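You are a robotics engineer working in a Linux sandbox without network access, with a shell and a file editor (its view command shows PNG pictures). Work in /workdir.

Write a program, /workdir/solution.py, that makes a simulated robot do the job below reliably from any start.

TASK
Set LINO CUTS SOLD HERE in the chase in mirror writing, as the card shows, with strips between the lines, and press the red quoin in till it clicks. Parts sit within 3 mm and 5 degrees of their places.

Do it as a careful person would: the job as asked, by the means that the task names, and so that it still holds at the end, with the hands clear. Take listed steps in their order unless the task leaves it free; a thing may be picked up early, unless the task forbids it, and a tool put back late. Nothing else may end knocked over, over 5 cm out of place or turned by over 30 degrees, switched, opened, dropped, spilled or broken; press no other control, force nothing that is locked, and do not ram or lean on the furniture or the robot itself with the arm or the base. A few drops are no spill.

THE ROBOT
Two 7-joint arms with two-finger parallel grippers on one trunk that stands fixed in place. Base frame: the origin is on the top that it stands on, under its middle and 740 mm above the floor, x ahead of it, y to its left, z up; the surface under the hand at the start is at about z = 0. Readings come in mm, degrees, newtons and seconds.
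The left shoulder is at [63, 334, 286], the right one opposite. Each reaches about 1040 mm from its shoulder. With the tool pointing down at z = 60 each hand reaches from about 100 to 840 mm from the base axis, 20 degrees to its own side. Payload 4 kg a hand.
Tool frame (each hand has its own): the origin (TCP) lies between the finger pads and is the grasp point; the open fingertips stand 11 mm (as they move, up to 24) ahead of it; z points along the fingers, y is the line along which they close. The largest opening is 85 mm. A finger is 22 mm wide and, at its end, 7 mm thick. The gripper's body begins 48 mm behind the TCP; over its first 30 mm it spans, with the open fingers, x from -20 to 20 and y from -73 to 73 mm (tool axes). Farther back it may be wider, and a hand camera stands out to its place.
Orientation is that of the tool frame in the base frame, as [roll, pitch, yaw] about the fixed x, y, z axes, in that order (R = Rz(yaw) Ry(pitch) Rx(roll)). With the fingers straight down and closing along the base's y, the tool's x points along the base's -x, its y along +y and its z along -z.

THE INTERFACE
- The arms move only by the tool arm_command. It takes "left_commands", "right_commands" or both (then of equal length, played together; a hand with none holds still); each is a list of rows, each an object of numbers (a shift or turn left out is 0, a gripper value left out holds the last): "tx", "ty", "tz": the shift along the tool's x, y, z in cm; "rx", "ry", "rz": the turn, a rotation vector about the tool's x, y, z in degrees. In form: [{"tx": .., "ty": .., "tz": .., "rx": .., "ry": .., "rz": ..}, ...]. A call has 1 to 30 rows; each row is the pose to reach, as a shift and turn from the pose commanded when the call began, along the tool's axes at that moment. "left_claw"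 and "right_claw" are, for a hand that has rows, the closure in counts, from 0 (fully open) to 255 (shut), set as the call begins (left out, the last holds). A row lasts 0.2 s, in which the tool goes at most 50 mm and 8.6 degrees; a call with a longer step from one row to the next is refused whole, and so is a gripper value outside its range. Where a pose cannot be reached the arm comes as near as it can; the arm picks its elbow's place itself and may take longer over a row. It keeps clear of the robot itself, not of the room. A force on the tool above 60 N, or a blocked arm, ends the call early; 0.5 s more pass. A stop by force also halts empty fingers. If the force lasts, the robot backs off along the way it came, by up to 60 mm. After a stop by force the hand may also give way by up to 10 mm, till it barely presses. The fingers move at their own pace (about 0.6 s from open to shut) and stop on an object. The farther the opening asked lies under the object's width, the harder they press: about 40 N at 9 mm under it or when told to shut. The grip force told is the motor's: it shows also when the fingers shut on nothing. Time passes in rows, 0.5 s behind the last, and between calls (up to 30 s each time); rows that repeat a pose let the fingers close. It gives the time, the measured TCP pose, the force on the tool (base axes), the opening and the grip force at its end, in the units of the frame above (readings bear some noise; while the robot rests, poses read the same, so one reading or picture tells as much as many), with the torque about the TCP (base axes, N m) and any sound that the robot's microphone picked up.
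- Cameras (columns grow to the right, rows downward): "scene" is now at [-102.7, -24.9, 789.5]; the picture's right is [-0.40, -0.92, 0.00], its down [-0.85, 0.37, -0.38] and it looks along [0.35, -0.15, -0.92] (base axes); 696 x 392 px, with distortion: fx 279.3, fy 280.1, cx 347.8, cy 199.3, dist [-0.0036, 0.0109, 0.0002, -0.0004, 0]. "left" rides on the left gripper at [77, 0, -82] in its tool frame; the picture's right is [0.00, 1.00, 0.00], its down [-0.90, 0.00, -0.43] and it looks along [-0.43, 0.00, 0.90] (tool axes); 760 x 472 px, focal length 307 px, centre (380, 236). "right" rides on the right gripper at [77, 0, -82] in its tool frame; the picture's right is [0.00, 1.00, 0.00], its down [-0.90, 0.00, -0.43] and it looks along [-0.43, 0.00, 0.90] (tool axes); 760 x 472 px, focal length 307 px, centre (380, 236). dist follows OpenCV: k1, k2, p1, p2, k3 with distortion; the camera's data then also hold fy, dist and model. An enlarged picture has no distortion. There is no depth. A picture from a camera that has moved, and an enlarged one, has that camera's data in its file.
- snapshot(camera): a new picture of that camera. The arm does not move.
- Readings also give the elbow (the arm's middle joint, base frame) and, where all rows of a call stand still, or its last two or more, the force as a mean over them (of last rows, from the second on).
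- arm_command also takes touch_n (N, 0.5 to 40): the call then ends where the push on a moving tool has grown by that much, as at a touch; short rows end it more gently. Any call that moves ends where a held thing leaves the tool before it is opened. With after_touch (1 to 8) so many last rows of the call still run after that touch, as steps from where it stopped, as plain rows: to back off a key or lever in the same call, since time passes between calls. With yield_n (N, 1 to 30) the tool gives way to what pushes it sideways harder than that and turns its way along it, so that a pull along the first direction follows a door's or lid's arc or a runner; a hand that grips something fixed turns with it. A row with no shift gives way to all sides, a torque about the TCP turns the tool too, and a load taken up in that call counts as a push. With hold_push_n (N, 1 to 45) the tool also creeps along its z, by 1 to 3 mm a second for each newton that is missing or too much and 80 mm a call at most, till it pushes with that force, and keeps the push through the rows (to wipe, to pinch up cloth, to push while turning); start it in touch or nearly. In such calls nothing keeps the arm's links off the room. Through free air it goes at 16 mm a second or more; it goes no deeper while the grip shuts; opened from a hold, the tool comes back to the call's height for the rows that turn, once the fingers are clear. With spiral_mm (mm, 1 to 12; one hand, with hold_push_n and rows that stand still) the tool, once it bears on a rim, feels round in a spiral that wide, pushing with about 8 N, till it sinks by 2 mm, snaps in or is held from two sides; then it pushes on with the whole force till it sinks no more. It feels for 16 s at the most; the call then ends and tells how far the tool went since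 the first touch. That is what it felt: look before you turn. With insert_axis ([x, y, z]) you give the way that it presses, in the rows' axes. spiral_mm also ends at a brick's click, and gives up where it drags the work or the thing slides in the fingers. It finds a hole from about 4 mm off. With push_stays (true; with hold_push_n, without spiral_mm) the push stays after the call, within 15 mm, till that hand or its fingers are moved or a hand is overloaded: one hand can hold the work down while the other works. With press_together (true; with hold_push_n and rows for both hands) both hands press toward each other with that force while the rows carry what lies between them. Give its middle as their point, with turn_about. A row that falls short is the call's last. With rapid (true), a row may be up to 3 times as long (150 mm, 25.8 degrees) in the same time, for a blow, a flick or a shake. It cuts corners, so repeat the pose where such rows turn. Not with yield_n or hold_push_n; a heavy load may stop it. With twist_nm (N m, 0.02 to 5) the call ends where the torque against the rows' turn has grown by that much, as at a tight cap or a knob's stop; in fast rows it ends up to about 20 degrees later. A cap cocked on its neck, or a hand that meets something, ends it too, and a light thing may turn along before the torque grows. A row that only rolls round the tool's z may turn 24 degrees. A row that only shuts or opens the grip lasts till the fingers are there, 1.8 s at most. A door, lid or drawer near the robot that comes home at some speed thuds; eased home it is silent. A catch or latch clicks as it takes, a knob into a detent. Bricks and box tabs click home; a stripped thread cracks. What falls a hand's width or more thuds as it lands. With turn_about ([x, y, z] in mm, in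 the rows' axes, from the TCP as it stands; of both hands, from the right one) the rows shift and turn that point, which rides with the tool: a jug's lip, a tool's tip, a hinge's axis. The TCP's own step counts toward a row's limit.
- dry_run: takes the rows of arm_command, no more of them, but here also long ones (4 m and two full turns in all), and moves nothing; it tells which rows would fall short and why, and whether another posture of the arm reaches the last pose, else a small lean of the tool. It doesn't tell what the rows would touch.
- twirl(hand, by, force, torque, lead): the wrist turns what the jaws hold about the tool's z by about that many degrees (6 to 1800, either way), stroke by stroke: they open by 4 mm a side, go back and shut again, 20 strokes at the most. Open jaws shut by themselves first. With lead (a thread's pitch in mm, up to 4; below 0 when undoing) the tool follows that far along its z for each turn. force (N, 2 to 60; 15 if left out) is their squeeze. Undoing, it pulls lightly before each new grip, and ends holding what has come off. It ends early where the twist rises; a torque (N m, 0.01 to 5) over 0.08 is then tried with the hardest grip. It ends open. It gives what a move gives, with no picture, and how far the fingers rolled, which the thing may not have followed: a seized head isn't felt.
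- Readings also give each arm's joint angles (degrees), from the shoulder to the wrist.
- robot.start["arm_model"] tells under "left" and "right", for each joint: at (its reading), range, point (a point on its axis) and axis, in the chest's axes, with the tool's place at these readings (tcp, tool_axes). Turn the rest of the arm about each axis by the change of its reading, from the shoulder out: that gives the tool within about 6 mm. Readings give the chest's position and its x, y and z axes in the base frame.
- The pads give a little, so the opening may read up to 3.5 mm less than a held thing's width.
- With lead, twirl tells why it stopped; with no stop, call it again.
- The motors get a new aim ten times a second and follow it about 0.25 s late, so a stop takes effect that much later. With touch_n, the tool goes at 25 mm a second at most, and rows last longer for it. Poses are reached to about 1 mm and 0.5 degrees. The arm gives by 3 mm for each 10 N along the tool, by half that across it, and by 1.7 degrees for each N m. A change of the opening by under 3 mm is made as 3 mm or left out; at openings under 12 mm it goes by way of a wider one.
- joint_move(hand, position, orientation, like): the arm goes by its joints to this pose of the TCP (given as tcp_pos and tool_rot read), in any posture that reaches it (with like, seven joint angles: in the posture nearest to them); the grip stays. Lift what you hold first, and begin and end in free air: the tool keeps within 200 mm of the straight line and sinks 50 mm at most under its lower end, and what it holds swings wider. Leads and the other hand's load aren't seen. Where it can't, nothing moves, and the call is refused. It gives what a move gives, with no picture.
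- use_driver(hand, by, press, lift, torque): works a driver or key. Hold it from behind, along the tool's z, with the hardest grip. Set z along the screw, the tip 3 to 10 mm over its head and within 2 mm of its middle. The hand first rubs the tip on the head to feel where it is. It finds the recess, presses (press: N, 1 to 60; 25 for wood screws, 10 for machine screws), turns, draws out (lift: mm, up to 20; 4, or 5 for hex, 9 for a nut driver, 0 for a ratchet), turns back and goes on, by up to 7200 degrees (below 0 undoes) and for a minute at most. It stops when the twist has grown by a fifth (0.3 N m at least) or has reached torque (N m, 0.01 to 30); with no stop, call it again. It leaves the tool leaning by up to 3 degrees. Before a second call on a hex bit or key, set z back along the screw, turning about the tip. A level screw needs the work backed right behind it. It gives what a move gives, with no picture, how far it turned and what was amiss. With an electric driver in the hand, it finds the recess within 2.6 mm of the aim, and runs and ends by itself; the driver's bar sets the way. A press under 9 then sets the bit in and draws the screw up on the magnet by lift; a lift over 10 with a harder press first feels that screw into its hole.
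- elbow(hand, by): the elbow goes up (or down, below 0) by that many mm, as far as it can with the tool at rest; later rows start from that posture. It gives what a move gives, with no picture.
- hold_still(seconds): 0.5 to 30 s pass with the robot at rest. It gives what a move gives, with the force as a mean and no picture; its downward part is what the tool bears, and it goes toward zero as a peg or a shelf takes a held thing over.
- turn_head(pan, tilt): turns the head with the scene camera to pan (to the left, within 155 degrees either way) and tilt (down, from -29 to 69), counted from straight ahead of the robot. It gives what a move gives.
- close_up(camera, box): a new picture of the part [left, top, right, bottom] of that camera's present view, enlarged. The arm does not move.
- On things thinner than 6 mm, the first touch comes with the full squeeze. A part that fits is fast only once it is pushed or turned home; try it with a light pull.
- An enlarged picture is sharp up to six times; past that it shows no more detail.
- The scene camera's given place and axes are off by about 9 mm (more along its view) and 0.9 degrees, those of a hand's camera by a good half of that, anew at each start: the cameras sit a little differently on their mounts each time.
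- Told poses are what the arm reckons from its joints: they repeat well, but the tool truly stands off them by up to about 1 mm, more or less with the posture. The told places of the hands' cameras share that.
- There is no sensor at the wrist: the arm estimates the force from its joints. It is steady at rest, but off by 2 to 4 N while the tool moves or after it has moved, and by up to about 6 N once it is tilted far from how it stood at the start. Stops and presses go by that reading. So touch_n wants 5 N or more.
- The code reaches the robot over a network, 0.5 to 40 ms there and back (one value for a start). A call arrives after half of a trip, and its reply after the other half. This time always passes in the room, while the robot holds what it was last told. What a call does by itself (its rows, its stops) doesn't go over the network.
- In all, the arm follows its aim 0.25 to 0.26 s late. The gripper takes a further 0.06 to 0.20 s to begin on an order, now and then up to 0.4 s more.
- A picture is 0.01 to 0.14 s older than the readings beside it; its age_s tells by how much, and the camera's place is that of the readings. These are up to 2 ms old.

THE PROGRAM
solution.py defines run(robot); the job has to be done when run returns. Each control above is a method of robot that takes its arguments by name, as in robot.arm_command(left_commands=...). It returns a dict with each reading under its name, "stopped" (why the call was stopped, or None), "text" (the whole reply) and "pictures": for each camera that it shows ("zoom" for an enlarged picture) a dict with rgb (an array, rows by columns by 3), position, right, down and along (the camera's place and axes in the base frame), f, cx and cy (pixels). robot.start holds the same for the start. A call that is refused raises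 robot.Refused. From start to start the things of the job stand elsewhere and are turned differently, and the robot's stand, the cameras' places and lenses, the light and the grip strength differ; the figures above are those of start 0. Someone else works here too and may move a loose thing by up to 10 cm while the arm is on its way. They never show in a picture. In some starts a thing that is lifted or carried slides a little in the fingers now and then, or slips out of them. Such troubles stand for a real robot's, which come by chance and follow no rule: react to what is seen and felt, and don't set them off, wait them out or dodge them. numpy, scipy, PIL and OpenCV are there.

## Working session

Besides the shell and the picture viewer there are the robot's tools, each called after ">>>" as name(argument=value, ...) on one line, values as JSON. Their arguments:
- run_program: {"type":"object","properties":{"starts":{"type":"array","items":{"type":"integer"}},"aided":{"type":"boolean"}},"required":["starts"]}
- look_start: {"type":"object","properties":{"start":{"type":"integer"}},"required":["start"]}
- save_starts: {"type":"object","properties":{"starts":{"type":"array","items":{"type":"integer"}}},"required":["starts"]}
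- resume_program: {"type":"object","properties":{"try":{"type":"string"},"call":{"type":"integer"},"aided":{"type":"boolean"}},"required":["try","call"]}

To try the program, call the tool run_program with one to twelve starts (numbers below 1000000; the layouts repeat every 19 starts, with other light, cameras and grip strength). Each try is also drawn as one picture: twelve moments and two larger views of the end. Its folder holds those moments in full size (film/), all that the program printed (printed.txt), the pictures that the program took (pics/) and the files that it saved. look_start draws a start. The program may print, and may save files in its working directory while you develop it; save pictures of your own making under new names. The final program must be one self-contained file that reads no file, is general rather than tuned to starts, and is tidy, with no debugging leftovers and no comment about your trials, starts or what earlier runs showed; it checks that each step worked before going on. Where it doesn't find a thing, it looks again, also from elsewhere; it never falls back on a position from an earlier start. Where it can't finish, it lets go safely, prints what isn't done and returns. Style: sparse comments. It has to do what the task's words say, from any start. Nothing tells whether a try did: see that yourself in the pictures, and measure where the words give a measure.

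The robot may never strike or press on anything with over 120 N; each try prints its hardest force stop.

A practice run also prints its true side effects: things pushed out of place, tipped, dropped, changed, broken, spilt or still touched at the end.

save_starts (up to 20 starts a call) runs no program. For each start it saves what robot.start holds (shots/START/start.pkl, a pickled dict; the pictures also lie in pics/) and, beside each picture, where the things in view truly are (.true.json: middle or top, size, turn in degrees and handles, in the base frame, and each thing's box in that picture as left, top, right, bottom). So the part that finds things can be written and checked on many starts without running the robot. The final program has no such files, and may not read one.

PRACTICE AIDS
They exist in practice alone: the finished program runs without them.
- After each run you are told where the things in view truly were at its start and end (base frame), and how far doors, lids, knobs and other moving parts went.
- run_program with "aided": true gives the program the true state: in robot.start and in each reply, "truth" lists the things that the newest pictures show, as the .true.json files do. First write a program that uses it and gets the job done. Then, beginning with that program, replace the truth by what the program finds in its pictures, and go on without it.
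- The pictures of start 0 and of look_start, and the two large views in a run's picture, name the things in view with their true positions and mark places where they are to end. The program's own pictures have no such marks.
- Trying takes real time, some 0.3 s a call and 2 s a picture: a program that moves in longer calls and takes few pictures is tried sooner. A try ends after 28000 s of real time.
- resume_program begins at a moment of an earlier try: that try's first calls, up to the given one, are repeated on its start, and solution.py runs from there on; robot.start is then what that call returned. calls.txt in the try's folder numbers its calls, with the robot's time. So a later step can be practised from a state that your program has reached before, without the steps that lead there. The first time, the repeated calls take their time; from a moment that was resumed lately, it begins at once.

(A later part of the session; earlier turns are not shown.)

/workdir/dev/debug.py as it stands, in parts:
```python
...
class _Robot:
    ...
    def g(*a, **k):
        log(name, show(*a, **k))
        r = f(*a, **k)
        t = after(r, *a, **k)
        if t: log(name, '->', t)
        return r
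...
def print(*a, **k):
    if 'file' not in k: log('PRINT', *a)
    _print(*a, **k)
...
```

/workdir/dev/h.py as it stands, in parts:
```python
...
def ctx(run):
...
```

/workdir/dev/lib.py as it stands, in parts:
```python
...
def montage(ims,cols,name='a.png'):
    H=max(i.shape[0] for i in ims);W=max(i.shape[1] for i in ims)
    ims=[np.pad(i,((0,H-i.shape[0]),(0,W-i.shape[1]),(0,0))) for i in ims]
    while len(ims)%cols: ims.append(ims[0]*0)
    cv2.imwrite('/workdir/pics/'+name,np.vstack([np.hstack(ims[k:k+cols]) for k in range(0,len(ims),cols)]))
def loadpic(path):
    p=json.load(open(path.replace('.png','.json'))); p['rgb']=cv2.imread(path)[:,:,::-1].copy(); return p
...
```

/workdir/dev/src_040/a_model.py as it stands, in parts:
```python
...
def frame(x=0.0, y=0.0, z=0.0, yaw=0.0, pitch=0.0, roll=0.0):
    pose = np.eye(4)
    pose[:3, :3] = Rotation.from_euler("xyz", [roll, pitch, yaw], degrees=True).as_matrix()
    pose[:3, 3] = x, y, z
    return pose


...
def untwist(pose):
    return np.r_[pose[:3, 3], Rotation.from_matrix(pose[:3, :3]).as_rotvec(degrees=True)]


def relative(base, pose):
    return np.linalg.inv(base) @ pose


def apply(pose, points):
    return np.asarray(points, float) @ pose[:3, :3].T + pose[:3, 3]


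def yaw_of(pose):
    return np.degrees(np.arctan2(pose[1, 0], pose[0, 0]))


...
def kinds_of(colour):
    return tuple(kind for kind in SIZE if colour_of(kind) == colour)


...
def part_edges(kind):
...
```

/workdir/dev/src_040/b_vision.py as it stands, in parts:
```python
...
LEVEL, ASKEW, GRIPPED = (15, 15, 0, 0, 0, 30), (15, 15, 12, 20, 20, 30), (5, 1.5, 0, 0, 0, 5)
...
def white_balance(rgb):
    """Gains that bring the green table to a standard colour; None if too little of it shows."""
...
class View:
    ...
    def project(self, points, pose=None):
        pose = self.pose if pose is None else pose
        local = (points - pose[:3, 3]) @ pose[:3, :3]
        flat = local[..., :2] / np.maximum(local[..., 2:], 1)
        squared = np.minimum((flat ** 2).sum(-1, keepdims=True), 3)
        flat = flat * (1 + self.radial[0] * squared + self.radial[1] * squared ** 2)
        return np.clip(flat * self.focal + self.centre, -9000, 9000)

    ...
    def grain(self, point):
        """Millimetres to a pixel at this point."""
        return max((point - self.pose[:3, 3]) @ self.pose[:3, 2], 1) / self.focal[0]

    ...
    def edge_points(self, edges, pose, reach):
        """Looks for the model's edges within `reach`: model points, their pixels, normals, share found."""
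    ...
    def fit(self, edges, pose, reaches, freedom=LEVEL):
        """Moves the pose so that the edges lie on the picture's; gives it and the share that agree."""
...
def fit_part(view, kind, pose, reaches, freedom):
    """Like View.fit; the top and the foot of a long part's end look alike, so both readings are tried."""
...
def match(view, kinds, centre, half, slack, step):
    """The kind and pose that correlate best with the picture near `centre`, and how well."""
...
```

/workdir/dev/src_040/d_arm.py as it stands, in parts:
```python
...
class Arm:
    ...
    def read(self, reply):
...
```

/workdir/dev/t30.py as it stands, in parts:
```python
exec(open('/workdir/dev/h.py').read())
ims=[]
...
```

>>> run_program(starts=[247,229,230,231,232,233,236,239,242,245,246,266])

```text
start 247: the program ran to its end; ended at 979 s after 490 calls; force stops 0; side effects: none; picture: runs/040_start247/film.png
truly, at the start (base frame, mm): type chase middle [247.0, -77.0, 9.0], turned -95.0 degrees; letter l block middle [176.0, -346.0, 12.0], turned -63.0 degrees; letter i block middle [137.0, -196.0, 12.0], turned 11.0 degrees; letter n block middle [124.0, 182.0, 12.0], turned -32.0 degrees; letter o block middle [290.0, -315.0, 12.0], turned -100.0 degrees; spacing strip middle [322.0, 67.0, 6.0], turned 34.0 degrees; letter c block middle [187.0, 132.0, 12.0], turned -141.0 degrees; letter u block middle [247.0, 195.0, 12.0], turned 163.0 degrees; letter t block middle [353.0, -313.0, 12.0], turned -9.0 degrees; letter s block middle [300.0, 253.0, 12.0], turned -160.0 degrees; spacing strip middle [381.0, 151.0, 6.0], turned -170.0 degrees; letter s block middle [178.0, 75.0, 12.0], turned -136.0 degrees; letter o block middle [488.0, -319.0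, 12.0], turned 8.0 degrees; letter l block middle [243.0, -437.0, 12.0], turned 101.0 degrees; letter d block middle [314.0, -370.0, 12.0], turned -176.0 degrees; spacing strip middle [391.0, -228.0, 6.0], turned -62.0 degrees
truly, at the end (base frame, mm): type chase middle [247.0, -77.0, 9.0], turned -95.0 degrees; letter l block middle [307.0, -121.0, 18.0], turned -95.0 degrees; letter i block middle [308.0, -101.0, 18.0], turned -95.0 degrees; letter n block middle [450.0, -124.0, 12.0], turned 149.0 degrees; letter o block middle [290.0, -315.0, 12.0], turned -100.0 degrees; spacing strip middle [322.0, 67.0, 6.0], turned 34.0 degrees; letter c block middle [187.0, 132.0, 12.0], turned -141.0 degrees; letter u block middle [247.0, 195.0, 12.0], turned 163.0 degrees; letter t block middle [353.0, -313.0, 12.0], turned -9.0 degrees; letter s block middle [300.0, 253.0, 12.0], turned -160.0 degrees; spacing strip middle [381.0, 151.0, 6.0], turned -170.0 degrees; letter s block middle [178.0, 75.0, 12.0], turned -136.0 degrees; letter o block middle [488.0, -319.0, 12.0], turned 8.0 degrees; letter l block middle [243.0, -437.0, 12.0], turned 101.0 degrees; letter d block middle [314.0, -370.0, 12.0], turned -176.0 degrees; spacing strip middle [391.0, -228.0, 6.0], turned -62.0 degrees
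Trying again: the I slipped out of the fingers.
Trying again: the N slipped out of the fingers.
Not done: too many tries have failed. Not in place: N, O, strip, C, U, T, S, strip, S, O, L, D, strip, H, E, R, E, quoin.
calls 490, 718 s

start 229: the program ran to its end; ended at 1077 s after 580 calls; force stops 0; side effects: none; picture: runs/040_start229/film.png
truly, at the start (base frame, mm): type chase middle [323.0, 96.0, 9.0], turned 91.0 degrees; letter l block middle [227.0, 324.0, 12.0], turned 35.0 degrees; letter i block middle [433.0, -51.0, 12.0], turned -5.0 degrees; letter n block middle [425.0, 336.0, 12.0], turned 13.0 degrees; letter o block middle [212.0, -244.0, 12.0], turned 71.0 degrees; spacing strip middle [347.0, 273.0, 6.0], turned -112.0 degrees; letter c block middle [65.0, 203.0, 12.0], turned 103.0 degrees; letter u block middle [425.0, 419.0, 12.0], turned 140.0 degrees; letter t block middle [160.0, 128.0, 12.0], turned -85.0 degrees; letter s block middle [148.0, 226.0, 12.0], turned 73.0 degrees; spacing strip middle [354.0, 432.0, 6.0], turned -75.0 degrees; letter s block middle [197.0, -3.0, 12.0], turned -165.0 degrees; letter o block middle [145.0, -20.0, 12.0], turned -158.0 degrees; letter l block middle [458.0, -120.0, 12.0], turned -24.0 degrees; letter d block middle [435.0, -210.0, 12.0], turned -37.0 degrees; spacing strip middle [335.0, -63.0, 6.0], turned -100.0 degrees
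truly, at the end (base frame, mm): type chase middle [323.0, 96.0, 9.0], turned 91.0 degrees; letter l block middle [351.0, 85.0, 18.0], turned 91.0 degrees; letter i block middle [258.0, 113.0, 18.0], turned -89.0 degrees; letter n block middle [258.0, 89.0, 18.0], turned 91.0 degrees; letter o block middle [259.0, 59.0, 18.0], turned 91.0 degrees; spacing strip middle [327.0, 96.0, 12.0], turned -89.0 degrees; letter c block middle [304.0, 134.0, 18.0], turned 91.0 degrees; letter u block middle [304.0, 107.0, 18.0], turned 91.0 degrees; letter t block middle [305.0, 81.0, 18.0], turned 91.0 degrees; letter s block middle [350.0, 136.0, 18.0], turned 91.0 degrees; spacing strip middle [373.0, 97.0, 12.0], turned -89.0 degrees; letter s block middle [305.0, 57.0, 18.0], turned 91.0 degrees; letter o block middle [350.0, 111.0, 18.0], turned -89.0 degrees; letter l block middle [258.0, 133.0, 18.0], turned 91.0 degrees; letter d block middle [351.0, 60.0, 18.0], turned 91.0 degrees; spacing strip middle [281.0, 95.0, 12.0], turned -89.0 degrees
Done: the lines are set and the quoin has clicked in.
calls 580, 863 s

start 230: the program ran to its end; ended at 1515 s after 882 calls; force stops 0; side effects: none; picture: runs/040_start230/film.png
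truly, at the start (base frame, mm): type chase middle [507.0, 3.0, 9.0], turned -1.0 degrees; letter l block middle [632.0, 167.0, 12.0], turned 145.0 degrees; letter i block middle [713.0, -114.0, 12.0], turned -79.0 degrees; letter n block middle [344.0, -52.0, 12.0], turned -114.0 degrees; letter o block middle [734.0, -189.0, 12.0], turned 120.0 degrees; spacing strip middle [367.0, 68.0, 6.0], turned 11.0 degrees; letter c block middle [371.0, 144.0, 12.0], turned 125.0 degrees; letter u block middle [366.0, 9.0, 12.0], turned 147.0 degrees; letter t block middle [662.0, -155.0, 12.0], turned -171.0 degrees; letter s block middle [270.0, -6.0, 12.0], turned 120.0 degrees; spacing strip middle [156.0, 107.0, 6.0], turned 136.0 degrees; letter s block middle [238.0, -74.0, 12.0], turned -12.0 degrees; letter o block middle [892.0, 84.0, 12.0], turned 157.0 degrees; letter l block middle [788.0, 1.0, 12.0], turned 15.0 degrees; letter d block middle [644.0, 24.0, 12.0], turned 34.0 degrees; spacing strip middle [647.0, 91.0, 6.0], turned 19.0 degrees
truly, at the end (base frame, mm): type chase middle [507.0, 3.0, 9.0], turned -1.0 degrees; letter l block middle [547.0, 66.0, 18.0], turned -1.0 degrees; letter i block middle [527.0, 67.0, 18.0], turned 179.0 degrees; letter n block middle [503.0, 67.0, 18.0], turned 179.0 degrees; letter o block middle [473.0, 68.0, 18.0], turned -1.0 degrees; spacing strip middle [508.0, 44.0, 12.0], turned -1.0 degrees; letter c block middle [545.0, 20.0, 18.0], turned -1.0 degrees; letter u block middle [519.0, 21.0, 18.0], turned -1.0 degrees; letter t block middle [492.0, 21.0, 18.0], turned -1.0 degrees; letter s block middle [469.0, 22.0, 18.0], turned 179.0 degrees; spacing strip middle [507.0, -2.0, 12.0], turned -1.0 degrees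; letter s block middle [546.0, -26.0, 18.0], turned 179.0 degrees; letter o block middle [521.0, -25.0, 18.0], turned 179.0 degrees; letter l block middle [495.0, -25.0, 18.0], turned -1.0 degrees; letter d block middle [470.0, -24.0, 18.0], turned -1.0 degrees; spacing strip middle [506.0, -48.0, 12.0], turned -1.0 degrees
Trying again: the strip slipped out of the fingers.
Trying again: the strip slipped out of the fingers.
Trying again: the H slipped out of the fingers.
Trying again: the quoin slipped out of the fingers.
Done: the lines are set and the quoin has clicked in.
calls 882, 1147 s

start 231: the program ran to its end; ended at 1326 s after 685 calls; force stops 0; side effects: none; picture: runs/040_start231/film.png
truly, at the start (base frame, mm): type chase middle [329.0, -248.0, 9.0], turned -90.0 degrees; letter n block middle [147.0, -66.0, 12.0], turned 152.0 degrees; letter o block middle [435.0, -381.0, 12.0], turned -89.0 degrees; spacing strip middle [421.0, -92.0, 6.0], turned 97.0 degrees; letter c block middle [331.0, -117.0, 12.0], turned 22.0 degrees; letter u block middle [176.0, 75.0, 12.0], turned -164.0 degrees; letter t block middle [88.0, -618.0, 12.0], turned 79.0 degrees; letter s block middle [186.0, 6.0, 12.0], turned -165.0 degrees; spacing strip middle [376.0, 38.0, 6.0], turned -120.0 degrees; letter s block middle [113.0, -178.0, 12.0], turned -134.0 degrees; letter o block middle [244.0, -430.0, 12.0], turned -86.0 degrees; letter d block middle [347.0, -506.0, 12.0], turned -78.0 degrees; spacing strip middle [288.0, -353.0, 6.0], turned -163.0 degrees; letter h block middle [149.0, -283.0, 12.0], turned -88.0 degrees; letter r block middle [252.0, -82.0, 12.0], turned -61.0 degrees; letter e block middle [459.0, 99.0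, 12.0], turned -126.0 degrees
truly, at the end (base frame, mm): type chase middle [329.0, -248.0, 9.0], turned -90.0 degrees; letter l block middle [301.0, -236.0, 18.0], turned -90.0 degrees; letter i block middle [394.0, -266.0, 18.0], turned 90.0 degrees; letter n block middle [393.0, -242.0, 18.0], turned -90.0 degrees; letter o block middle [393.0, -212.0, 18.0], turned 90.0 degrees; spacing strip middle [370.0, -248.0, 12.0], turned 90.0 degrees; letter c block middle [348.0, -286.0, 18.0], turned -90.0 degrees; letter u block middle [348.0, -259.0, 18.0], turned -90.0 degrees; letter t block middle [347.0, -233.0, 18.0], turned -90.0 degrees; letter s block middle [347.0, -208.0, 18.0], turned -90.0 degrees; spacing strip middle [324.0, -248.0, 12.0], turned 90.0 degrees; letter s block middle [302.0, -287.0, 18.0], turned 90.0 degrees; letter o block middle [302.0, -262.0, 18.0], turned -90.0 degrees; letter l block middle [394.0, -286.0, 18.0], turned -90.0 degrees; letter d block middle [301.0, -211.0, 18.0], turned -90.0 degrees; spacing strip middle [278.0, -248.0, 12.0], turned 90.0 degrees
Done: the lines are set and the quoin has clicked in.
calls 685, 1108 s

start 232: the program ran to its end; ended at 1132 s after 597 calls; force stops 0; side effects: none; picture: runs/040_start232/film.png
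truly, at the start (base frame, mm): type chase middle [281.0, -199.0, 9.0], turned -84.0 degrees; letter l block middle [276.0, -497.0, 12.0], turned -170.0 degrees; letter i block middle [236.0, -311.0, 12.0], turned -159.0 degrees; letter n block middle [195.0, -55.0, 12.0], turned 144.0 degrees; letter o block middle [412.0, -449.0, 12.0], turned -82.0 degrees; spacing strip middle [376.0, -40.0, 6.0], turned -101.0 degrees; letter c block middle [97.0, -7.0, 12.0], turned 1.0 degrees; letter u block middle [285.0, -81.0, 12.0], turned -117.0 degrees; letter t block middle [425.0, -314.0, 12.0], turned 56.0 degrees; letter s block middle [272.0, 120.0, 12.0], turned 13.0 degrees; spacing strip middle [351.0, 143.0, 6.0], turned -76.0 degrees; letter s block middle [150.0, 171.0, 12.0], turned 81.0 degrees; letter o block middle [380.0, -525.0, 12.0], turned 176.0 degrees; letter l block middle [265.0, -574.0, 12.0], turned 140.0 degrees; letter d block middle [288.0, -341.0, 12.0], turned -129.0 degrees; spacing strip middle [344.0, -344.0, 6.0], turned -81.0 degrees
truly, at the end (base frame, mm): type chase middle [281.0, -199.0, 9.0], turned -84.0 degrees; letter l block middle [252.0, -190.0, 18.0], turned -84.0 degrees; letter i block middle [347.0, -211.0, 18.0], turned -84.0 degrees; letter n block middle [345.0, -187.0, 18.0], turned -84.0 degrees; letter o block middle [342.0, -157.0, 18.0], turned 96.0 degrees; spacing strip middle [322.0, -195.0, 12.0], turned 96.0 degrees; letter c block middle [303.0, -235.0, 18.0], turned -84.0 degrees; letter u block middle [300.0, -209.0, 18.0], turned -84.0 degrees; letter t block middle [298.0, -182.0, 18.0], turned -84.0 degrees; letter s block middle [295.0, -158.0, 18.0], turned -84.0 degrees; spacing strip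 middle [276.0, -200.0, 12.0], turned 96.0 degrees; letter s block middle [257.0, -241.0, 18.0], turned 96.0 degrees; letter o block middle [255.0, -216.0, 18.0], turned 96.0 degrees; letter l block middle [349.0, -231.0, 18.0], turned -84.0 degrees; letter d block middle [250.0, -165.0, 18.0], turned -84.0 degrees; spacing strip middle [231.0, -204.0, 12.0], turned 96.0 degrees
Done: the lines are set and the quoin has clicked in.
calls 597, 913 s

start 233: the program ran to its end; ended at 1332 s after 690 calls; force stops 0; side effects: none; picture: runs/040_start233/film.png
truly, at the start (base frame, mm): type chase middle [326.0, -312.0, 9.0], turned -94.0 degrees; letter l block middle [245.0, -458.0, 12.0], turned 52.0 degrees; letter n block middle [257.0, -3.0, 12.0], turned 76.0 degrees; letter o block middle [448.0, -457.0, 12.0], turned -44.0 degrees; spacing strip middle [411.0, -139.0, 6.0], turned 52.0 degrees; letter c block middle [115.0, -32.0, 12.0], turned -60.0 degrees; letter u block middle [251.0, -176.0, 12.0], turned 84.0 degrees; letter t block middle [226.0, -700.0, 12.0], turned -144.0 degrees; letter s block middle [241.0, 69.0, 12.0], turned -89.0 degrees; spacing strip middle [399.0, 43.0, 6.0], turned 132.0 degrees; letter s block middle [347.0, -40.0, 12.0], turned 68.0 degrees; letter o block middle [439.0, -513.0, 12.0], turned 58.0 degrees; letter l block middle [466.0, -587.0, 12.0], turned 79.0 degrees; spacing strip middle [379.0, -451.0, 6.0], turned -85.0 degrees; letter h block middle [315.0, -427.0, 12.0], turned 3.0 degrees; letter e block middle [356.0, -680.0, 12.0], turned 130.0 degrees
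truly, at the end (base frame, mm): type chase middle [326.0, -313.0, 9.0], turned -94.0 degrees; letter l block middle [299.0, -299.0, 18.0], turned -94.0 degrees; letter i block middle [389.0, -335.0, 18.0], turned 86.0 degrees; letter n block middle [391.0, -311.0, 18.0], turned -94.0 degrees; letter o block middle [298.0, -325.0, 18.0], turned 86.0 degrees; spacing strip middle [322.0, -313.0, 12.0], turned -94.0 degrees; letter c block middle [342.0, -352.0, 18.0], turned -94.0 degrees; letter u block middle [344.0, -325.0, 18.0], turned -94.0 degrees; letter t block middle [346.0, -299.0, 18.0], turned -94.0 degrees; letter s block middle [296.0, -350.0, 18.0], turned 86.0 degrees; spacing strip middle [367.0, -316.0, 12.0], turned -94.0 degrees; letter s block middle [347.0, -275.0, 18.0], turned -94.0 degrees; letter o block middle [393.0, -281.0, 18.0], turned -94.0 degrees; letter l block middle [388.0, -355.0, 18.0], turned -94.0 degrees; letter d block middle [301.0, -274.0, 18.0], turned -94.0 degrees; spacing strip middle [276.0, -310.0, 12.0], turned 86.0 degrees
Done: the lines are set and the quoin has clicked in.
calls 690, 1082 s

start 236: the program ran to its end; ended at 1300 s after 707 calls; force stops 0; side effects: none; picture: runs/040_start236/film.png
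truly, at the start (base frame, mm): type chase middle [300.0, -138.0, 9.0], turned -88.0 degrees; letter i block middle [545.0, -381.0, 12.0], turned 59.0 degrees; letter n block middle [159.0, 141.0, 12.0], turned 72.0 degrees; letter o block middle [499.0, -328.0, 12.0], turned -75.0 degrees; spacing strip middle [414.0, 2.0, 6.0], turned -94.0 degrees; letter c block middle [140.0, 41.0, 12.0], turned 157.0 degrees; letter u block middle [357.0, -13.0, 12.0], turned 77.0 degrees; letter t block middle [189.0, -435.0, 12.0], turned 53.0 degrees; letter s block middle [334.0, 277.0, 12.0], turned -144.0 degrees; spacing strip middle [409.0, 138.0, 6.0], turned -80.0 degrees; letter s block middle [200.0, -254.0, 12.0], turned 92.0 degrees; letter o block middle [75.0, -232.0, 12.0], turned 12.0 degrees; letter l block middle [443.0, -297.0, 12.0], turned 91.0 degrees; letter d block middle [368.0, -371.0, 12.0], turned 24.0 degrees; spacing strip middle [260.0, -358.0, 6.0], turned -76.0 degrees; letter h block middle [313.0, -253.0, 12.0], turned 137.0 degrees
truly, at the end (base frame, mm): type chase middle [300.0, -138.0, 9.0], turned -88.0 degrees; letter l block middle [272.0, -127.0, 18.0], turned -88.0 degrees; letter i block middle [365.0, -154.0, 18.0], turned 92.0 degrees; letter n block middle [364.0, -130.0, 18.0], turned 92.0 degrees; letter o block middle [364.0, -100.0, 18.0], turned 92.0 degrees; spacing strip middle [342.0, -137.0, 12.0], turned 92.0 degrees; letter c block middle [320.0, -175.0, 18.0], turned -88.0 degrees; letter u block middle [319.0, -149.0, 18.0], turned -88.0 degrees; letter t block middle [318.0, -122.0, 18.0], turned -88.0 degrees; letter s block middle [274.0, -178.0, 18.0], turned -88.0 degrees; spacing strip middle [296.0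, -138.0, 12.0], turned 92.0 degrees; letter s block middle [318.0, -99.0, 18.0], turned 92.0 degrees; letter o block middle [273.0, -153.0, 18.0], turned -88.0 degrees; letter l block middle [366.0, -174.0, 18.0], turned -88.0 degrees; letter d block middle [272.0, -101.0, 18.0], turned -88.0 degrees; spacing strip middle [250.0, -140.0, 12.0], turned -88.0 degrees
Done: the lines are set and the quoin has clicked in.
calls 707, 1035 s

start 239: the program ran to its end; ended at 1823 s after 994 calls; force stops 0; side effects: none; picture: runs/040_start239/film.png
truly, at the start (base frame, mm): type chase middle [316.0, -100.0, 9.0], turned -90.0 degrees; letter l block middle [155.0, 5.0, 12.0], turned -91.0 degrees; letter i block middle [305.0, -450.0, 12.0], turned 156.0 degrees; letter n block middle [445.0, 11.0, 12.0], turned 97.0 degrees; letter o block middle [353.0, -298.0, 12.0], turned 44.0 degrees; spacing strip middle [359.0, 52.0, 6.0], turned -55.0 degrees; letter c block middle [262.0, 93.0, 12.0], turned -98.0 degrees; letter u block middle [383.0, 146.0, 12.0], turned 178.0 degrees; letter t block middle [162.0, -270.0, 12.0], turned -123.0 degrees; letter s block middle [463.0, 166.0, 12.0], turned -89.0 degrees; spacing strip middle [276.0, 210.0, 6.0], turned -178.0 degrees; letter s block middle [139.0, 259.0, 12.0], turned -93.0 degrees; letter o block middle [213.0, -472.0, 12.0], turned -69.0 degrees; letter l block middle [434.0, -201.0, 12.0], turned -39.0 degrees; letter d block middle [201.0, -219.0, 12.0], turned -84.0 degrees; spacing strip middle [289.0, -249.0, 6.0], turned -92.0 degrees
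truly, at the end (base frame, mm): type chase middle [316.0, -100.0, 9.0], turned -90.0 degrees; letter l block middle [381.0, -139.0, 18.0], turned -90.0 degrees; letter i block middle [381.0, -119.0, 18.0], turned -90.0 degrees; letter n block middle [381.0, -95.0, 18.0], turned 90.0 degrees; letter o block middle [381.0, -64.0, 18.0], turned -90.0 degrees; spacing strip middle [358.0, -101.0, 12.0], turned 90.0 degrees; letter c block middle [335.0, -138.0, 18.0], turned -90.0 degrees; letter u block middle [335.0, -112.0, 18.0], turned -90.0 degrees; letter t block middle [335.0, -85.0, 18.0], turned -90.0 degrees; letter s block middle [335.0, -61.0, 18.0], turned 90.0 degrees; spacing strip middle [266.0, -101.0, 12.0], turned 90.0 degrees; letter s block middle [289.0, -140.0, 18.0], turned -90.0 degrees; letter o block middle [289.0, -115.0, 18.0], turned 90.0 degrees; letter l block middle [289.0, -89.0, 18.0], turned -90.0 degrees; letter d block middle [289.0, -64.0, 18.0], turned -90.0 degrees; spacing strip middle [312.0, -100.0, 12.0], turned -90.0 degrees
Trying again: the fingers did not close squarely on the L.
Trying again: the N does not sit in its place.
Trying again: the N does not sit well in the fingers.
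Trying again: the O slipped out of the fingers.
Trying again: the O slipped out of the fingers.
Trying again: the O slipped out of the fingers.
Trying again: the E slipped out of the fingers.
Trying again: the E slipped out of the fingers.
Trying again: the quoin slipped out of the fingers.
Trying again: the quoin slipped out of the fingers.
Done: the lines are set and the quoin has clicked in.
calls 994, 1379 s

start 242: the program ran to its end; ended at 1354 s after 727 calls; force stops 0; side effects: none; picture: runs/040_start242/film.png
truly, at the start (base frame, mm): type chase middle [266.0, 150.0, 9.0], turned -90.0 degrees; letter l block middle [180.0, -117.0, 12.0], turned 114.0 degrees; letter i block middle [235.0, -120.0, 12.0], turned 131.0 degrees; letter n block middle [317.0, 390.0, 12.0], turned 147.0 degrees; letter o block middle [256.0, -242.0, 12.0], turned 110.0 degrees; spacing strip middle [324.0, 280.0, 6.0], turned -124.0 degrees; letter c block middle [200.0, -8.0, 12.0], turned 73.0 degrees; letter u block middle [281.0, 551.0, 12.0], turned 129.0 degrees; letter t block middle [398.0, -146.0, 12.0], turned 96.0 degrees; letter s block middle [419.0, 318.0, 12.0], turned 125.0 degrees; spacing strip middle [322.0, 467.0, 6.0], turned 145.0 degrees; letter s block middle [239.0, 262.0, 12.0], turned 155.0 degrees; letter o block middle [228.0, 40.0, 12.0], turned -82.0 degrees; letter l block middle [114.0, -24.0, 12.0], turned -99.0 degrees; letter d block middle [154.0, -181.0, 12.0], turned 83.0 degrees; spacing strip middle [278.0, -36.0, 6.0], turned -98.0 degrees
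truly, at the end (base frame, mm): type chase middle [266.0, 150.0, 9.0], turned -90.0 degrees; letter l block middle [331.0, 111.0, 18.0], turned -90.0 degrees; letter i block middle [331.0, 132.0, 18.0], turned -90.0 degrees; letter n block middle [331.0, 156.0, 18.0], turned -90.0 degrees; letter o block middle [239.0, 136.0, 18.0], turned -90.0 degrees; spacing strip middle [308.0, 150.0, 12.0], turned -90.0 degrees; letter c block middle [285.0, 112.0, 18.0], turned -90.0 degrees; letter u block middle [285.0, 138.0, 18.0], turned -90.0 degrees; letter t block middle [285.0, 165.0, 18.0], turned -90.0 degrees; letter s block middle [239.0, 110.0, 18.0], turned -90.0 degrees; spacing strip middle [216.0, 150.0, 12.0], turned -90.0 degrees; letter s block middle [285.0, 188.0, 18.0], turned -90.0 degrees; letter o block middle [331.0, 186.0, 18.0], turned -90.0 degrees; letter l block middle [239.0, 162.0, 18.0], turned -90.0 degrees; letter d block middle [239.0, 187.0, 18.0], turned -90.0 degrees; spacing strip middle [262.0, 149.0, 12.0], turned 90.0 degrees
Trying again: the C slipped out of the fingers.
Trying again: the O slipped out of the fingers.
Trying again: the D slipped out of the fingers.
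Trying again: the H slipped out of the fingers.
Done: the lines are set and the quoin has clicked in.
calls 727, 1056 s

start 245: the program ran to its end; ended at 997 s after 591 calls; force stops 0; side effects: none; picture: runs/040_start245/film.png
truly, at the start (base frame, mm): type chase middle [500.0, 16.0, 9.0], turned 0.0 degrees; letter l block middle [734.0, 116.0, 12.0], turned 24.0 degrees; letter i block middle [816.0, -103.0, 12.0], turned 167.0 degrees; letter n block middle [237.0, 188.0, 12.0], turned -61.0 degrees; letter o block middle [628.0, -135.0, 12.0], turned -157.0 degrees; spacing strip middle [363.0, 97.0, 6.0], turned 10.0 degrees; letter c block middle [322.0, -243.0, 12.0], turned 109.0 degrees; letter u block middle [156.0, -78.0, 12.0], turned -80.0 degrees; letter t block middle [933.0, -63.0, 12.0], turned 95.0 degrees; letter s block middle [252.0, 111.0, 12.0], turned 151.0 degrees; spacing strip middle [246.0, -26.0, 6.0], turned -69.0 degrees; letter s block middle [507.0, -204.0, 12.0], turned 21.0 degrees; letter o block middle [681.0, -36.0, 12.0], turned -80.0 degrees; letter l block middle [344.0, -160.0, 12.0], turned 47.0 degrees; letter d block middle [747.0, -63.0, 12.0], turned -102.0 degrees; spacing strip middle [630.0, 59.0, 6.0], turned -31.0 degrees
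truly, at the end (base frame, mm): type chase middle [500.0, 16.0, 9.0], turned 0.0 degrees; letter l block middle [489.0, -11.0, 18.0], turned 0.0 degrees; letter i block middle [519.0, 81.0, 18.0], turned 0.0 degrees; letter n block middle [495.0, 81.0, 18.0], turned -180.0 degrees; letter o block middle [465.0, 81.0, 18.0], turned -180.0 degrees; spacing strip middle [501.0, 58.0, 12.0], turned 0.0 degrees; letter c block middle [538.0, 35.0, 18.0], turned 0.0 degrees; letter u block middle [512.0, 35.0, 18.0], turned 0.0 degrees; letter t block middle [485.0, 35.0, 18.0], turned 0.0 degrees; letter s block middle [540.0, -11.0, 18.0], turned 0.0 degrees; spacing strip middle [501.0, 12.0, 12.0], turned -180.0 degrees; letter s block middle [462.0, 35.0, 18.0], turned 0.0 degrees; letter o block middle [515.0, -11.0, 18.0], turned -180.0 degrees; letter l block middle [539.0, 81.0, 18.0], turned 0.0 degrees; letter d block middle [464.0, -11.0, 18.0], turned 0.0 degrees; spacing strip middle [501.0, -34.0, 12.0], turned -180.0 degrees
Done: the lines are set and the quoin has clicked in.
calls 591, 807 s

start 246: the program ran to its end; ended at 1519 s after 985 calls; force stops 0; side effects: none; picture: runs/040_start246/film.png
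truly, at the start (base frame, mm): type chase middle [300.0, -41.0, 9.0], turned -54.0 degrees; letter l block middle [304.0, -367.0, 12.0], turned 47.0 degrees; letter i block middle [508.0, -238.0, 12.0], turned 117.0 degrees; letter n block middle [108.0, -170.0, 12.0], turned -142.0 degrees; letter o block middle [392.0, -455.0, 12.0], turned 97.0 degrees; spacing strip middle [223.0, 95.0, 6.0], turned -45.0 degrees; letter c block middle [80.0, -44.0, 12.0], turned -56.0 degrees; letter u block middle [180.0, 51.0, 12.0], turned -132.0 degrees; letter t block middle [483.0, -78.0, 12.0], turned 82.0 degrees; letter s block middle [107.0, 91.0, 12.0], turned -49.0 degrees; spacing strip middle [179.0, 214.0, 6.0], turned -134.0 degrees; letter s block middle [14.0, 113.0, 12.0], turned -101.0 degrees; letter o block middle [607.0, -175.0, 12.0], turned 57.0 degrees; letter l block middle [342.0, -234.0, 12.0], turned -28.0 degrees; letter d block middle [354.0, -298.0, 12.0], turned 136.0 degrees; spacing strip middle [464.0, -156.0, 6.0], turned -39.0 degrees
truly, at the end (base frame, mm): type chase middle [300.0, -41.0, 9.0], turned -54.0 degrees; letter l block middle [271.0, -48.0, 18.0], turned -54.0 degrees; letter i block middle [363.0, -18.0, 18.0], turned -54.0 degrees; letter n block middle [349.0, 1.0, 18.0], turned 126.0 degrees; letter o block middle [286.0, -69.0, 18.0], turned -54.0 degrees; spacing strip middle [297.0, -44.0, 12.0], turned -54.0 degrees; letter c block middle [337.0, -61.0, 18.0], turned -54.0 degrees; letter u block middle [322.0, -39.0, 18.0], turned -54.0 degrees; letter t block middle [306.0, -18.0, 18.0], turned -54.0 degrees; letter s block middle [301.0, -89.0, 18.0], turned -54.0 degrees; spacing strip middle [259.0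, -71.0, 12.0], turned 126.0 degrees; letter s block middle [293.0, 1.0, 18.0], turned 126.0 degrees; letter o block middle [332.0, 26.0, 18.0], turned -54.0 degrees; letter l block middle [375.0, -34.0, 18.0], turned -54.0 degrees; letter d block middle [256.0, -27.0, 18.0], turned -54.0 degrees; spacing strip middle [334.0, -17.0, 12.0], turned 126.0 degrees
Trying again: the S slipped out of the fingers.
Done: the lines are set and the quoin has clicked in.
calls 985, 1240 s

start 266: the program ran to its end; ended at 1017 s after 551 calls; force stops 0; side effects: none; picture: runs/040_start266/film.png
truly, at the start (base frame, mm): type chase middle [247.0, -77.0, 9.0], turned -95.0 degrees; letter l block middle [176.0, -346.0, 12.0], turned -63.0 degrees; letter i block middle [137.0, -196.0, 12.0], turned 11.0 degrees; letter n block middle [124.0, 182.0, 12.0], turned -32.0 degrees; letter o block middle [290.0, -315.0, 12.0], turned -100.0 degrees; spacing strip middle [322.0, 67.0, 6.0], turned 34.0 degrees; letter c block middle [187.0, 132.0, 12.0], turned -141.0 degrees; letter u block middle [247.0, 195.0, 12.0], turned 163.0 degrees; letter t block middle [353.0, -313.0, 12.0], turned -9.0 degrees; letter s block middle [300.0, 253.0, 12.0], turned -160.0 degrees; spacing strip middle [381.0, 151.0, 6.0], turned -170.0 degrees; letter s block middle [178.0, 75.0, 12.0], turned -136.0 degrees; letter o block middle [488.0, -319.0, 12.0], turned 8.0 degrees; letter l block middle [243.0, -437.0, 12.0], turned 101.0 degrees; letter d block middle [314.0, -370.0, 12.0], turned -176.0 degrees; spacing strip middle [391.0, -228.0, 6.0], turned -62.0 degrees
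truly, at the end (base frame, mm): type chase middle [247.0, -77.0, 9.0], turned -95.0 degrees; letter l block middle [308.0, -121.0, 18.0], turned -95.0 degrees; letter i block middle [309.0, -101.0, 18.0], turned -95.0 degrees; letter n block middle [311.0, -77.0, 18.0], turned 85.0 degrees; letter o block middle [314.0, -47.0, 18.0], turned 85.0 degrees; spacing strip middle [242.0, -77.0, 12.0], turned -95.0 degrees; letter c block middle [262.0, -116.0, 18.0], turned -95.0 degrees; letter u block middle [264.0, -90.0, 18.0], turned -95.0 degrees; letter t block middle [266.0, -63.0, 18.0], turned -95.0 degrees; letter s block middle [216.0, -114.0, 18.0], turned 85.0 degrees; spacing strip middle [196.0, -73.0, 12.0], turned 85.0 degrees; letter s block middle [268.0, -40.0, 18.0], turned 85.0 degrees; letter o block middle [218.0, -89.0, 18.0], turned -95.0 degrees; letter l block middle [220.0, -63.0, 18.0], turned -95.0 degrees; letter d block middle [222.0, -38.0, 18.0], turned -95.0 degrees; spacing strip middle [288.0, -81.0, 12.0], turned -95.0 degrees
Trying again: the O slipped out of the fingers.
Done: the lines are set and the quoin has clicked in.
calls 551, 873 s
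```

```bash
cd /workdir; grep -v "^\[[0-9]* [0-9]*s\]     " runs/040_start247/log.txt | sed -n '/N slipped/,$p' | grep -v "SET" | sed -e 's/\(look_around -> [0-9]*\).*\(N([^)]*)\).*unclear/\1 \2 unclear/' | cut -c1-170 | head -70
```

```text
[193 296s] PRINT Trying again: the N slipped out of the fingers.
[193 296s] take_stock 
[193 296s] empty_hand 
[197 302s] look_around scene
[199 304s] look_around -> 18 N(126,183,146) unclear []
[202 308s] look_around right
[203 309s] look_around -> 18 N(126,183,146) unclear []
[203 309s] take_stock -> done 2
[203 309s] fetch N
[206 319s] approach right N [125.6 183.2  -0.  146.2] tool [129. 181.  32. 146.   6.   8.] open 54
[209 325s] approach -> True [121.  182.2   0.  146. ] slant 0.0
[212 327s] put_down 
[218 335s] put_down -> [425. -50.   0. 120.] slant 0
[218 335s] approach right N [425. -50.   0. 120.] tool [425. -50.  37. 120.   0.   0.] open 54
[220 337s] look_around right
[224 339s] identify_stray wood [ 383.  -187.5   12. ]
[224 339s] identify_stray wood [428.  -58.5  12. ]
[224 340s] identify_stray -> N [425.  -50.5   0.  120. ] slant 0.0
[224 340s] identify_stray wood [323.   49.5  12. ]
[224 340s] identify_stray wood [362.  127.5  12. ]
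[224 340s] look_around -> 18 N(425,-50,120) unclear [[383.0, -188.0], [323.0, 50.0], [362.0, 128.0]]
[224 340s] approach -> False [425. -50.   0. 120.] slant 0.0
[224 340s] survey N [425.  -50.5  10. ] slant 0
[237 354s] survey -> N [425.06 -51.63  10.  ] slant 0 z [0. 0. 1.]
[237 354s] approach right N [425.1 -51.6   0.  120. ] tool [425. -52.  37. -60.   0.   0.] open 54
[239 358s] look_around right
[241 360s] identify_stray wood [425.  -43.5  12. ]
[241 360s] identify_stray -> N [425.  -51.5   0.  120. ] slant 0.0
[241 360s] look_around -> 18 N(425,-52,120) unclear []
[241 360s] approach -> False [425.1 -51.6   0.  120. ] slant 0.0
[241 360s] survey N [425.  -51.5  10. ] slant 0
[253 376s] survey -> N [424.93 -51.36  10.  ] slant 0 z [0. 0. 1.]
[253 376s] approach left N [424.9 -51.4   0.  120. ] tool [425. -51.  37. 120.   0.   0.] open 54
[258 385s] look_around left
[262 387s] identify_stray wood [428.  -58.5  12. ]
[262 387s] identify_stray -> N [424.  -52.5   0.  120. ] slant 0.0
[262 387s] identify_stray wood [323.   46.5  12. ]
[262 387s] identify_stray wood [353.   67.5  12. ]
[262 387s] identify_stray wood [371.  127.5  12. ]
[262 387s] look_around -> 18 N(424,-52,120) unclear [[323.0, 46.0], [353.0, 68.0], [371.0, 128.0]]
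[262 387s] approach -> False [424.9 -51.4   0.  120. ] slant 0.0
[262 387s] survey N [424.  -52.5  10. ] slant 0
[273 403s] survey -> N [424.08 -52.6   10.  ] slant 0 z [0. 0. 1.]
[273 403s] approach left N [424.1 -52.6   0.  120. ] tool [424. -53.  37. 120.   0.   0.] open 54
[275 407s] look_around left
[279 409s] identify_stray wood [425.  -58.5  12. ]
[279 409s] identify_stray -> N [424.  -52.5   0.  122. ] slant 0.0
[279 409s] identify_stray wood [323.   46.5  12. ]
[279 409s] identify_stray wood [356.  127.5  12. ]
[279 409s] look_around -> 18 N(424,-52,122) unclear [[323.0, 46.0], [356.0, 128.0]]
[279 409s] approach -> False [424.1 -52.6   0.  120. ] slant 0.0
[279 409s] survey N [424.  -52.5  10. ] slant 0
[291 425s] survey -> N [425.06 -52.58  10.  ] slant 0 z [0. 0. 1.]
[291 425s] approach right N [425.1 -52.6   0.  120. ] tool [425. -53.  37. 120.   0.   0.] open 54
[298 436s] look_around right
[302 439s] identify_stray wood [ 383.  -187.5   12. ]
[302 439s] identify_stray wood [428.  -58.5  12. ]
[302 440s] identify_stray -> N [425.  -50.5   0.  120. ] slant 0.0
[302 440s] identify_stray wood [323.   49.5  12. ]
[302 440s] identify_stray wood [368.  130.5  12. ]
[302 440s] look_around -> 18 N(425,-50,120) unclear [[383.0, -188.0], [323.0, 50.0], [368.0, 130.0]]
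[302 440s] approach -> False [425.1 -52.6   0.  120. ] slant 0.0
[302 440s] survey N [425.  -50.5  10. ] slant 0
[314 455s] survey -> N [425.05 -51.63  11.  ] slant 3 z [0.   0.05 1.  ]
[314 455s] fetch N
[318 470s] approach left N [425.1 -52.2   1.  120. ] tool [ 425.  -50.   39. -150.   -3.    0.] open 56
[321 479s] approach -> True [425.1 -52.2   1.  120. ] slant 3.0
[324 481s] put_down 
[333 493s] put_down -> [ 450. -125.    0.  -30.] slant 0
[333 493s] approach right N [ 450. -125.    0.  -30.] tool [ 450. -125.   37.  -30.    0.    0.] open 54
```

```bash
cd /workdir; cat > /tmp/v.py <<'EOF'
exec(open('/workdir/dev/h.py').read())
c=ctx('040_start247'); ims=[]
print([k for k in c['M'] if 205<k<345])
for k in (209,219,238,257,274,336):
    k=min(j for j in c['M'] if j>=k); v,tool=c['view'](k)
    P={209:frame(121,182.2,0,146),336:frame(450,-125,0,-30)}.get(k if k<300 else 336,frame(425,-51,0,120))
    u,w=v.project(apply(P,[(0,0,15)]))[0].astype(int)
    im=cv2.imread(c['M'][k]); im=np.pad(im,((150,150),(150,150),(0,0)))[w+70:w+230,u+60:u+240]
    im=cv2.resize(im,None,fx=2.5,fy=2.5,interpolation=cv2.INTER_CUBIC); cv2.putText(im,str(k),(4,18),0,0.6,(0,255,255),2); ims.append(im)
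    kind,pose,score=match(v,kinds_of('wood'),np.r_[P[:2,3],21.5],21,13.5,1.5); f=fit_part(v,kind,pose,(2.5,1.5,1),LEVEL); g=v.fit(part_edges('N'),P,(2.5,1.5,1))
    print(k,kind,round(score,2),pose[:2,3],round(yaw_of(pose)),'fit',round(f[1],2),'refit',round(g[1],2),g[0][:2,3],round(yaw_of(g[0])))
montage(ims,3)
EOF
python3 /tmp/v.py
```

```text
[206, 209, 220, 221, 222, 223, 224, 226, 228, 232, 237, 239, 240, 241, 244, 246, 250, 253, 258, 259, 260, 261, 262, 264, 266, 269, 273, 275, 276, 277, 278, 279, 281, 283, 288, 291, 298, 299, 300, 301, 302, 304, 306, 310, 314, 318, 321, 341, 342, 343]
209 N 0.84 [121.  182.2] 145 fit 0.64 refit 0.64 [121.   182.17] 146
220 N 0.84 [425. -51.] 120 fit 0.5 refit 0.5 [425.21 -51.16] 119
239 N 0.86 [425.  -52.5] 120 fit 0.54 refit 0.44 [424.63 -51.32] 120
258 N 0.87 [423.5 -52.5] 120 fit 0.54 refit 0.54 [423.54 -52.03] 120
275 N 0.85 [423.5 -52.5] 120 fit 0.56 refit 0.54 [423.91 -51.84] 121
341 N 0.87 [ 451.5 -123.5] 150 fit 0.49 refit 0.49 [ 451.12 -123.72] -31
```

View /workdir/pics/a.png

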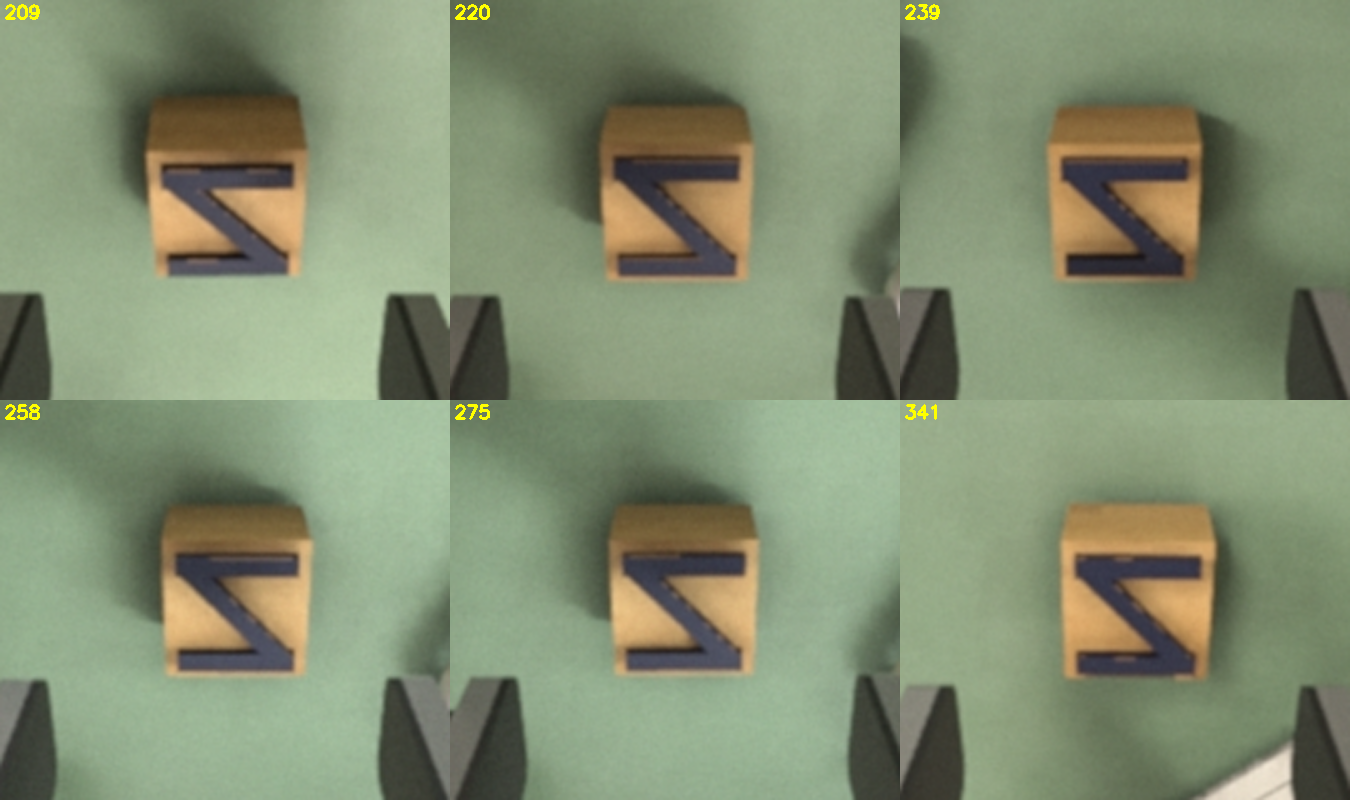

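```bash
cd /workdir; grep "calibrate_hand\|get_bearings ->\|HELD\|SET\|fit see" runs/040_start247/log.txt | cut -c1-200 | head -24; cat > /tmp/v.py <<'EOF'
exec(open('/workdir/dev/h.py').read())
c=ctx('040_start247'); ims=[]
for k in (220,258):
    v,tool=c['view'](k); P=frame(425,-51,0,120); print(v.bleed, white_balance(loadpic(c['M'][k])['rgb']), v.grain(P[:3,3]))
    pose,sh=v.fit(part_edges('N'),P,(2.5,1.5,1)); p2,s2=v.fit(part_edges('N'),pose,(2.5,1.5,1),ASKEW); print(sh,s2,untwist(relative(pose,p2)))
    model,px,ac,vis=v.edge_points(part_edges('N'),pose,1.5); err=((px-v.project(apply(pose,model)))*ac).sum(1)
    u,w=v.project(apply(P,[(0,0,15)]))[0].astype(int); S=8
    im=cv2.imread(c['M'][k])[w-50:w+50,u-50:u+50]; im=cv2.resize(im,None,fx=S,fy=S,interpolation=cv2.INTER_CUBIC)
    for q,m in zip(px,v.project(apply(pose,model))):
        cv2.circle(im,tuple(((q-(u-50,w-50)+.5)*S).astype(int)),2,(0,0,255),-1); cv2.circle(im,tuple(((m-(u-50,w-50)+.5)*S).astype(int)),2,(0,255,255),-1)
    ims.append(im); print(len(model),vis.sum(),np.percentile(err,[10,25,50,75,90]))
montage(ims,2)
EOF
python3 /tmp/v.py
```

```text
[14 41s] calibrate_hand left
[28 61s] calibrate_hand -> [ 0.13  0.27 -2.31  0.25  0.08 -0.03] [230.  -75.6   0.  -94.6] True
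[28 61s] calibrate_hand right
[46 84s] calibrate_hand -> [ 1.26 -4.45  1.21 -0.68 -0.29  0.54] [230.2 -74.7   0.  -95.6] True
[51 93s] get_bearings -> scene [ 0.39  1.89  3.46  0.42  0.03 -0.28] boards {'card': array([ 486., -441.,    0.,  -91.]), 'sheet': array([496. , -24. ,   0. , -81.5])} wall [754.5 -13.2   0.  -91. ]
[81 147s]   HELD first L [-0.14 -1.23 -0.    0.   -0.    0.31] [0.97]
[86 154s]   HELD later L [ 0.13 -0.26  0.02 -0.07 -0.05  0.02] [0.92, 0.89, 0.17, 0.22, 0.19, 0.2, 0.2, 0.2]
[91 159s]   SET L [-1.28  0.06 -0.27] 0.7 
[113 195s]   SET L [-0.37 -0.42 -0.09] 0.71 
[171 259s]   HELD first I [-0.42 -0.03  0.   -0.    0.    1.89] [1.0]
[177 271s]   HELD later I [-0.13  0.01 -0.07 -0.01  0.11 -0.04] [0.99, 0.99, 0.0, 0.2, 0.2, 0.0, 0.0, 0.26]
[182 277s]   SET I [ 0.55 -1.36  1.62] 0.76 
[202 308s]   SET L [-0.43  0.58  0.05] 0.51 
[202 308s]   SET I [-0.13 -0.39  0.68] 0.93 
1.0 [0.94 0.99 0.98] 0.5770274750711358
0.496 0.532 [-1.03 -0.88  3.55 -2.69 -1.55 -0.05]
210 250 [-1.6  -0.92 -0.15  0.5   1.33]
1.0 [0.87 0.88 0.85] 0.588012065194476
0.536 0.644 [-2.11  0.17  3.08  1.35  1.4   0.75]
218 250 [-1.3  -0.73  0.02  0.38  1.21]
```

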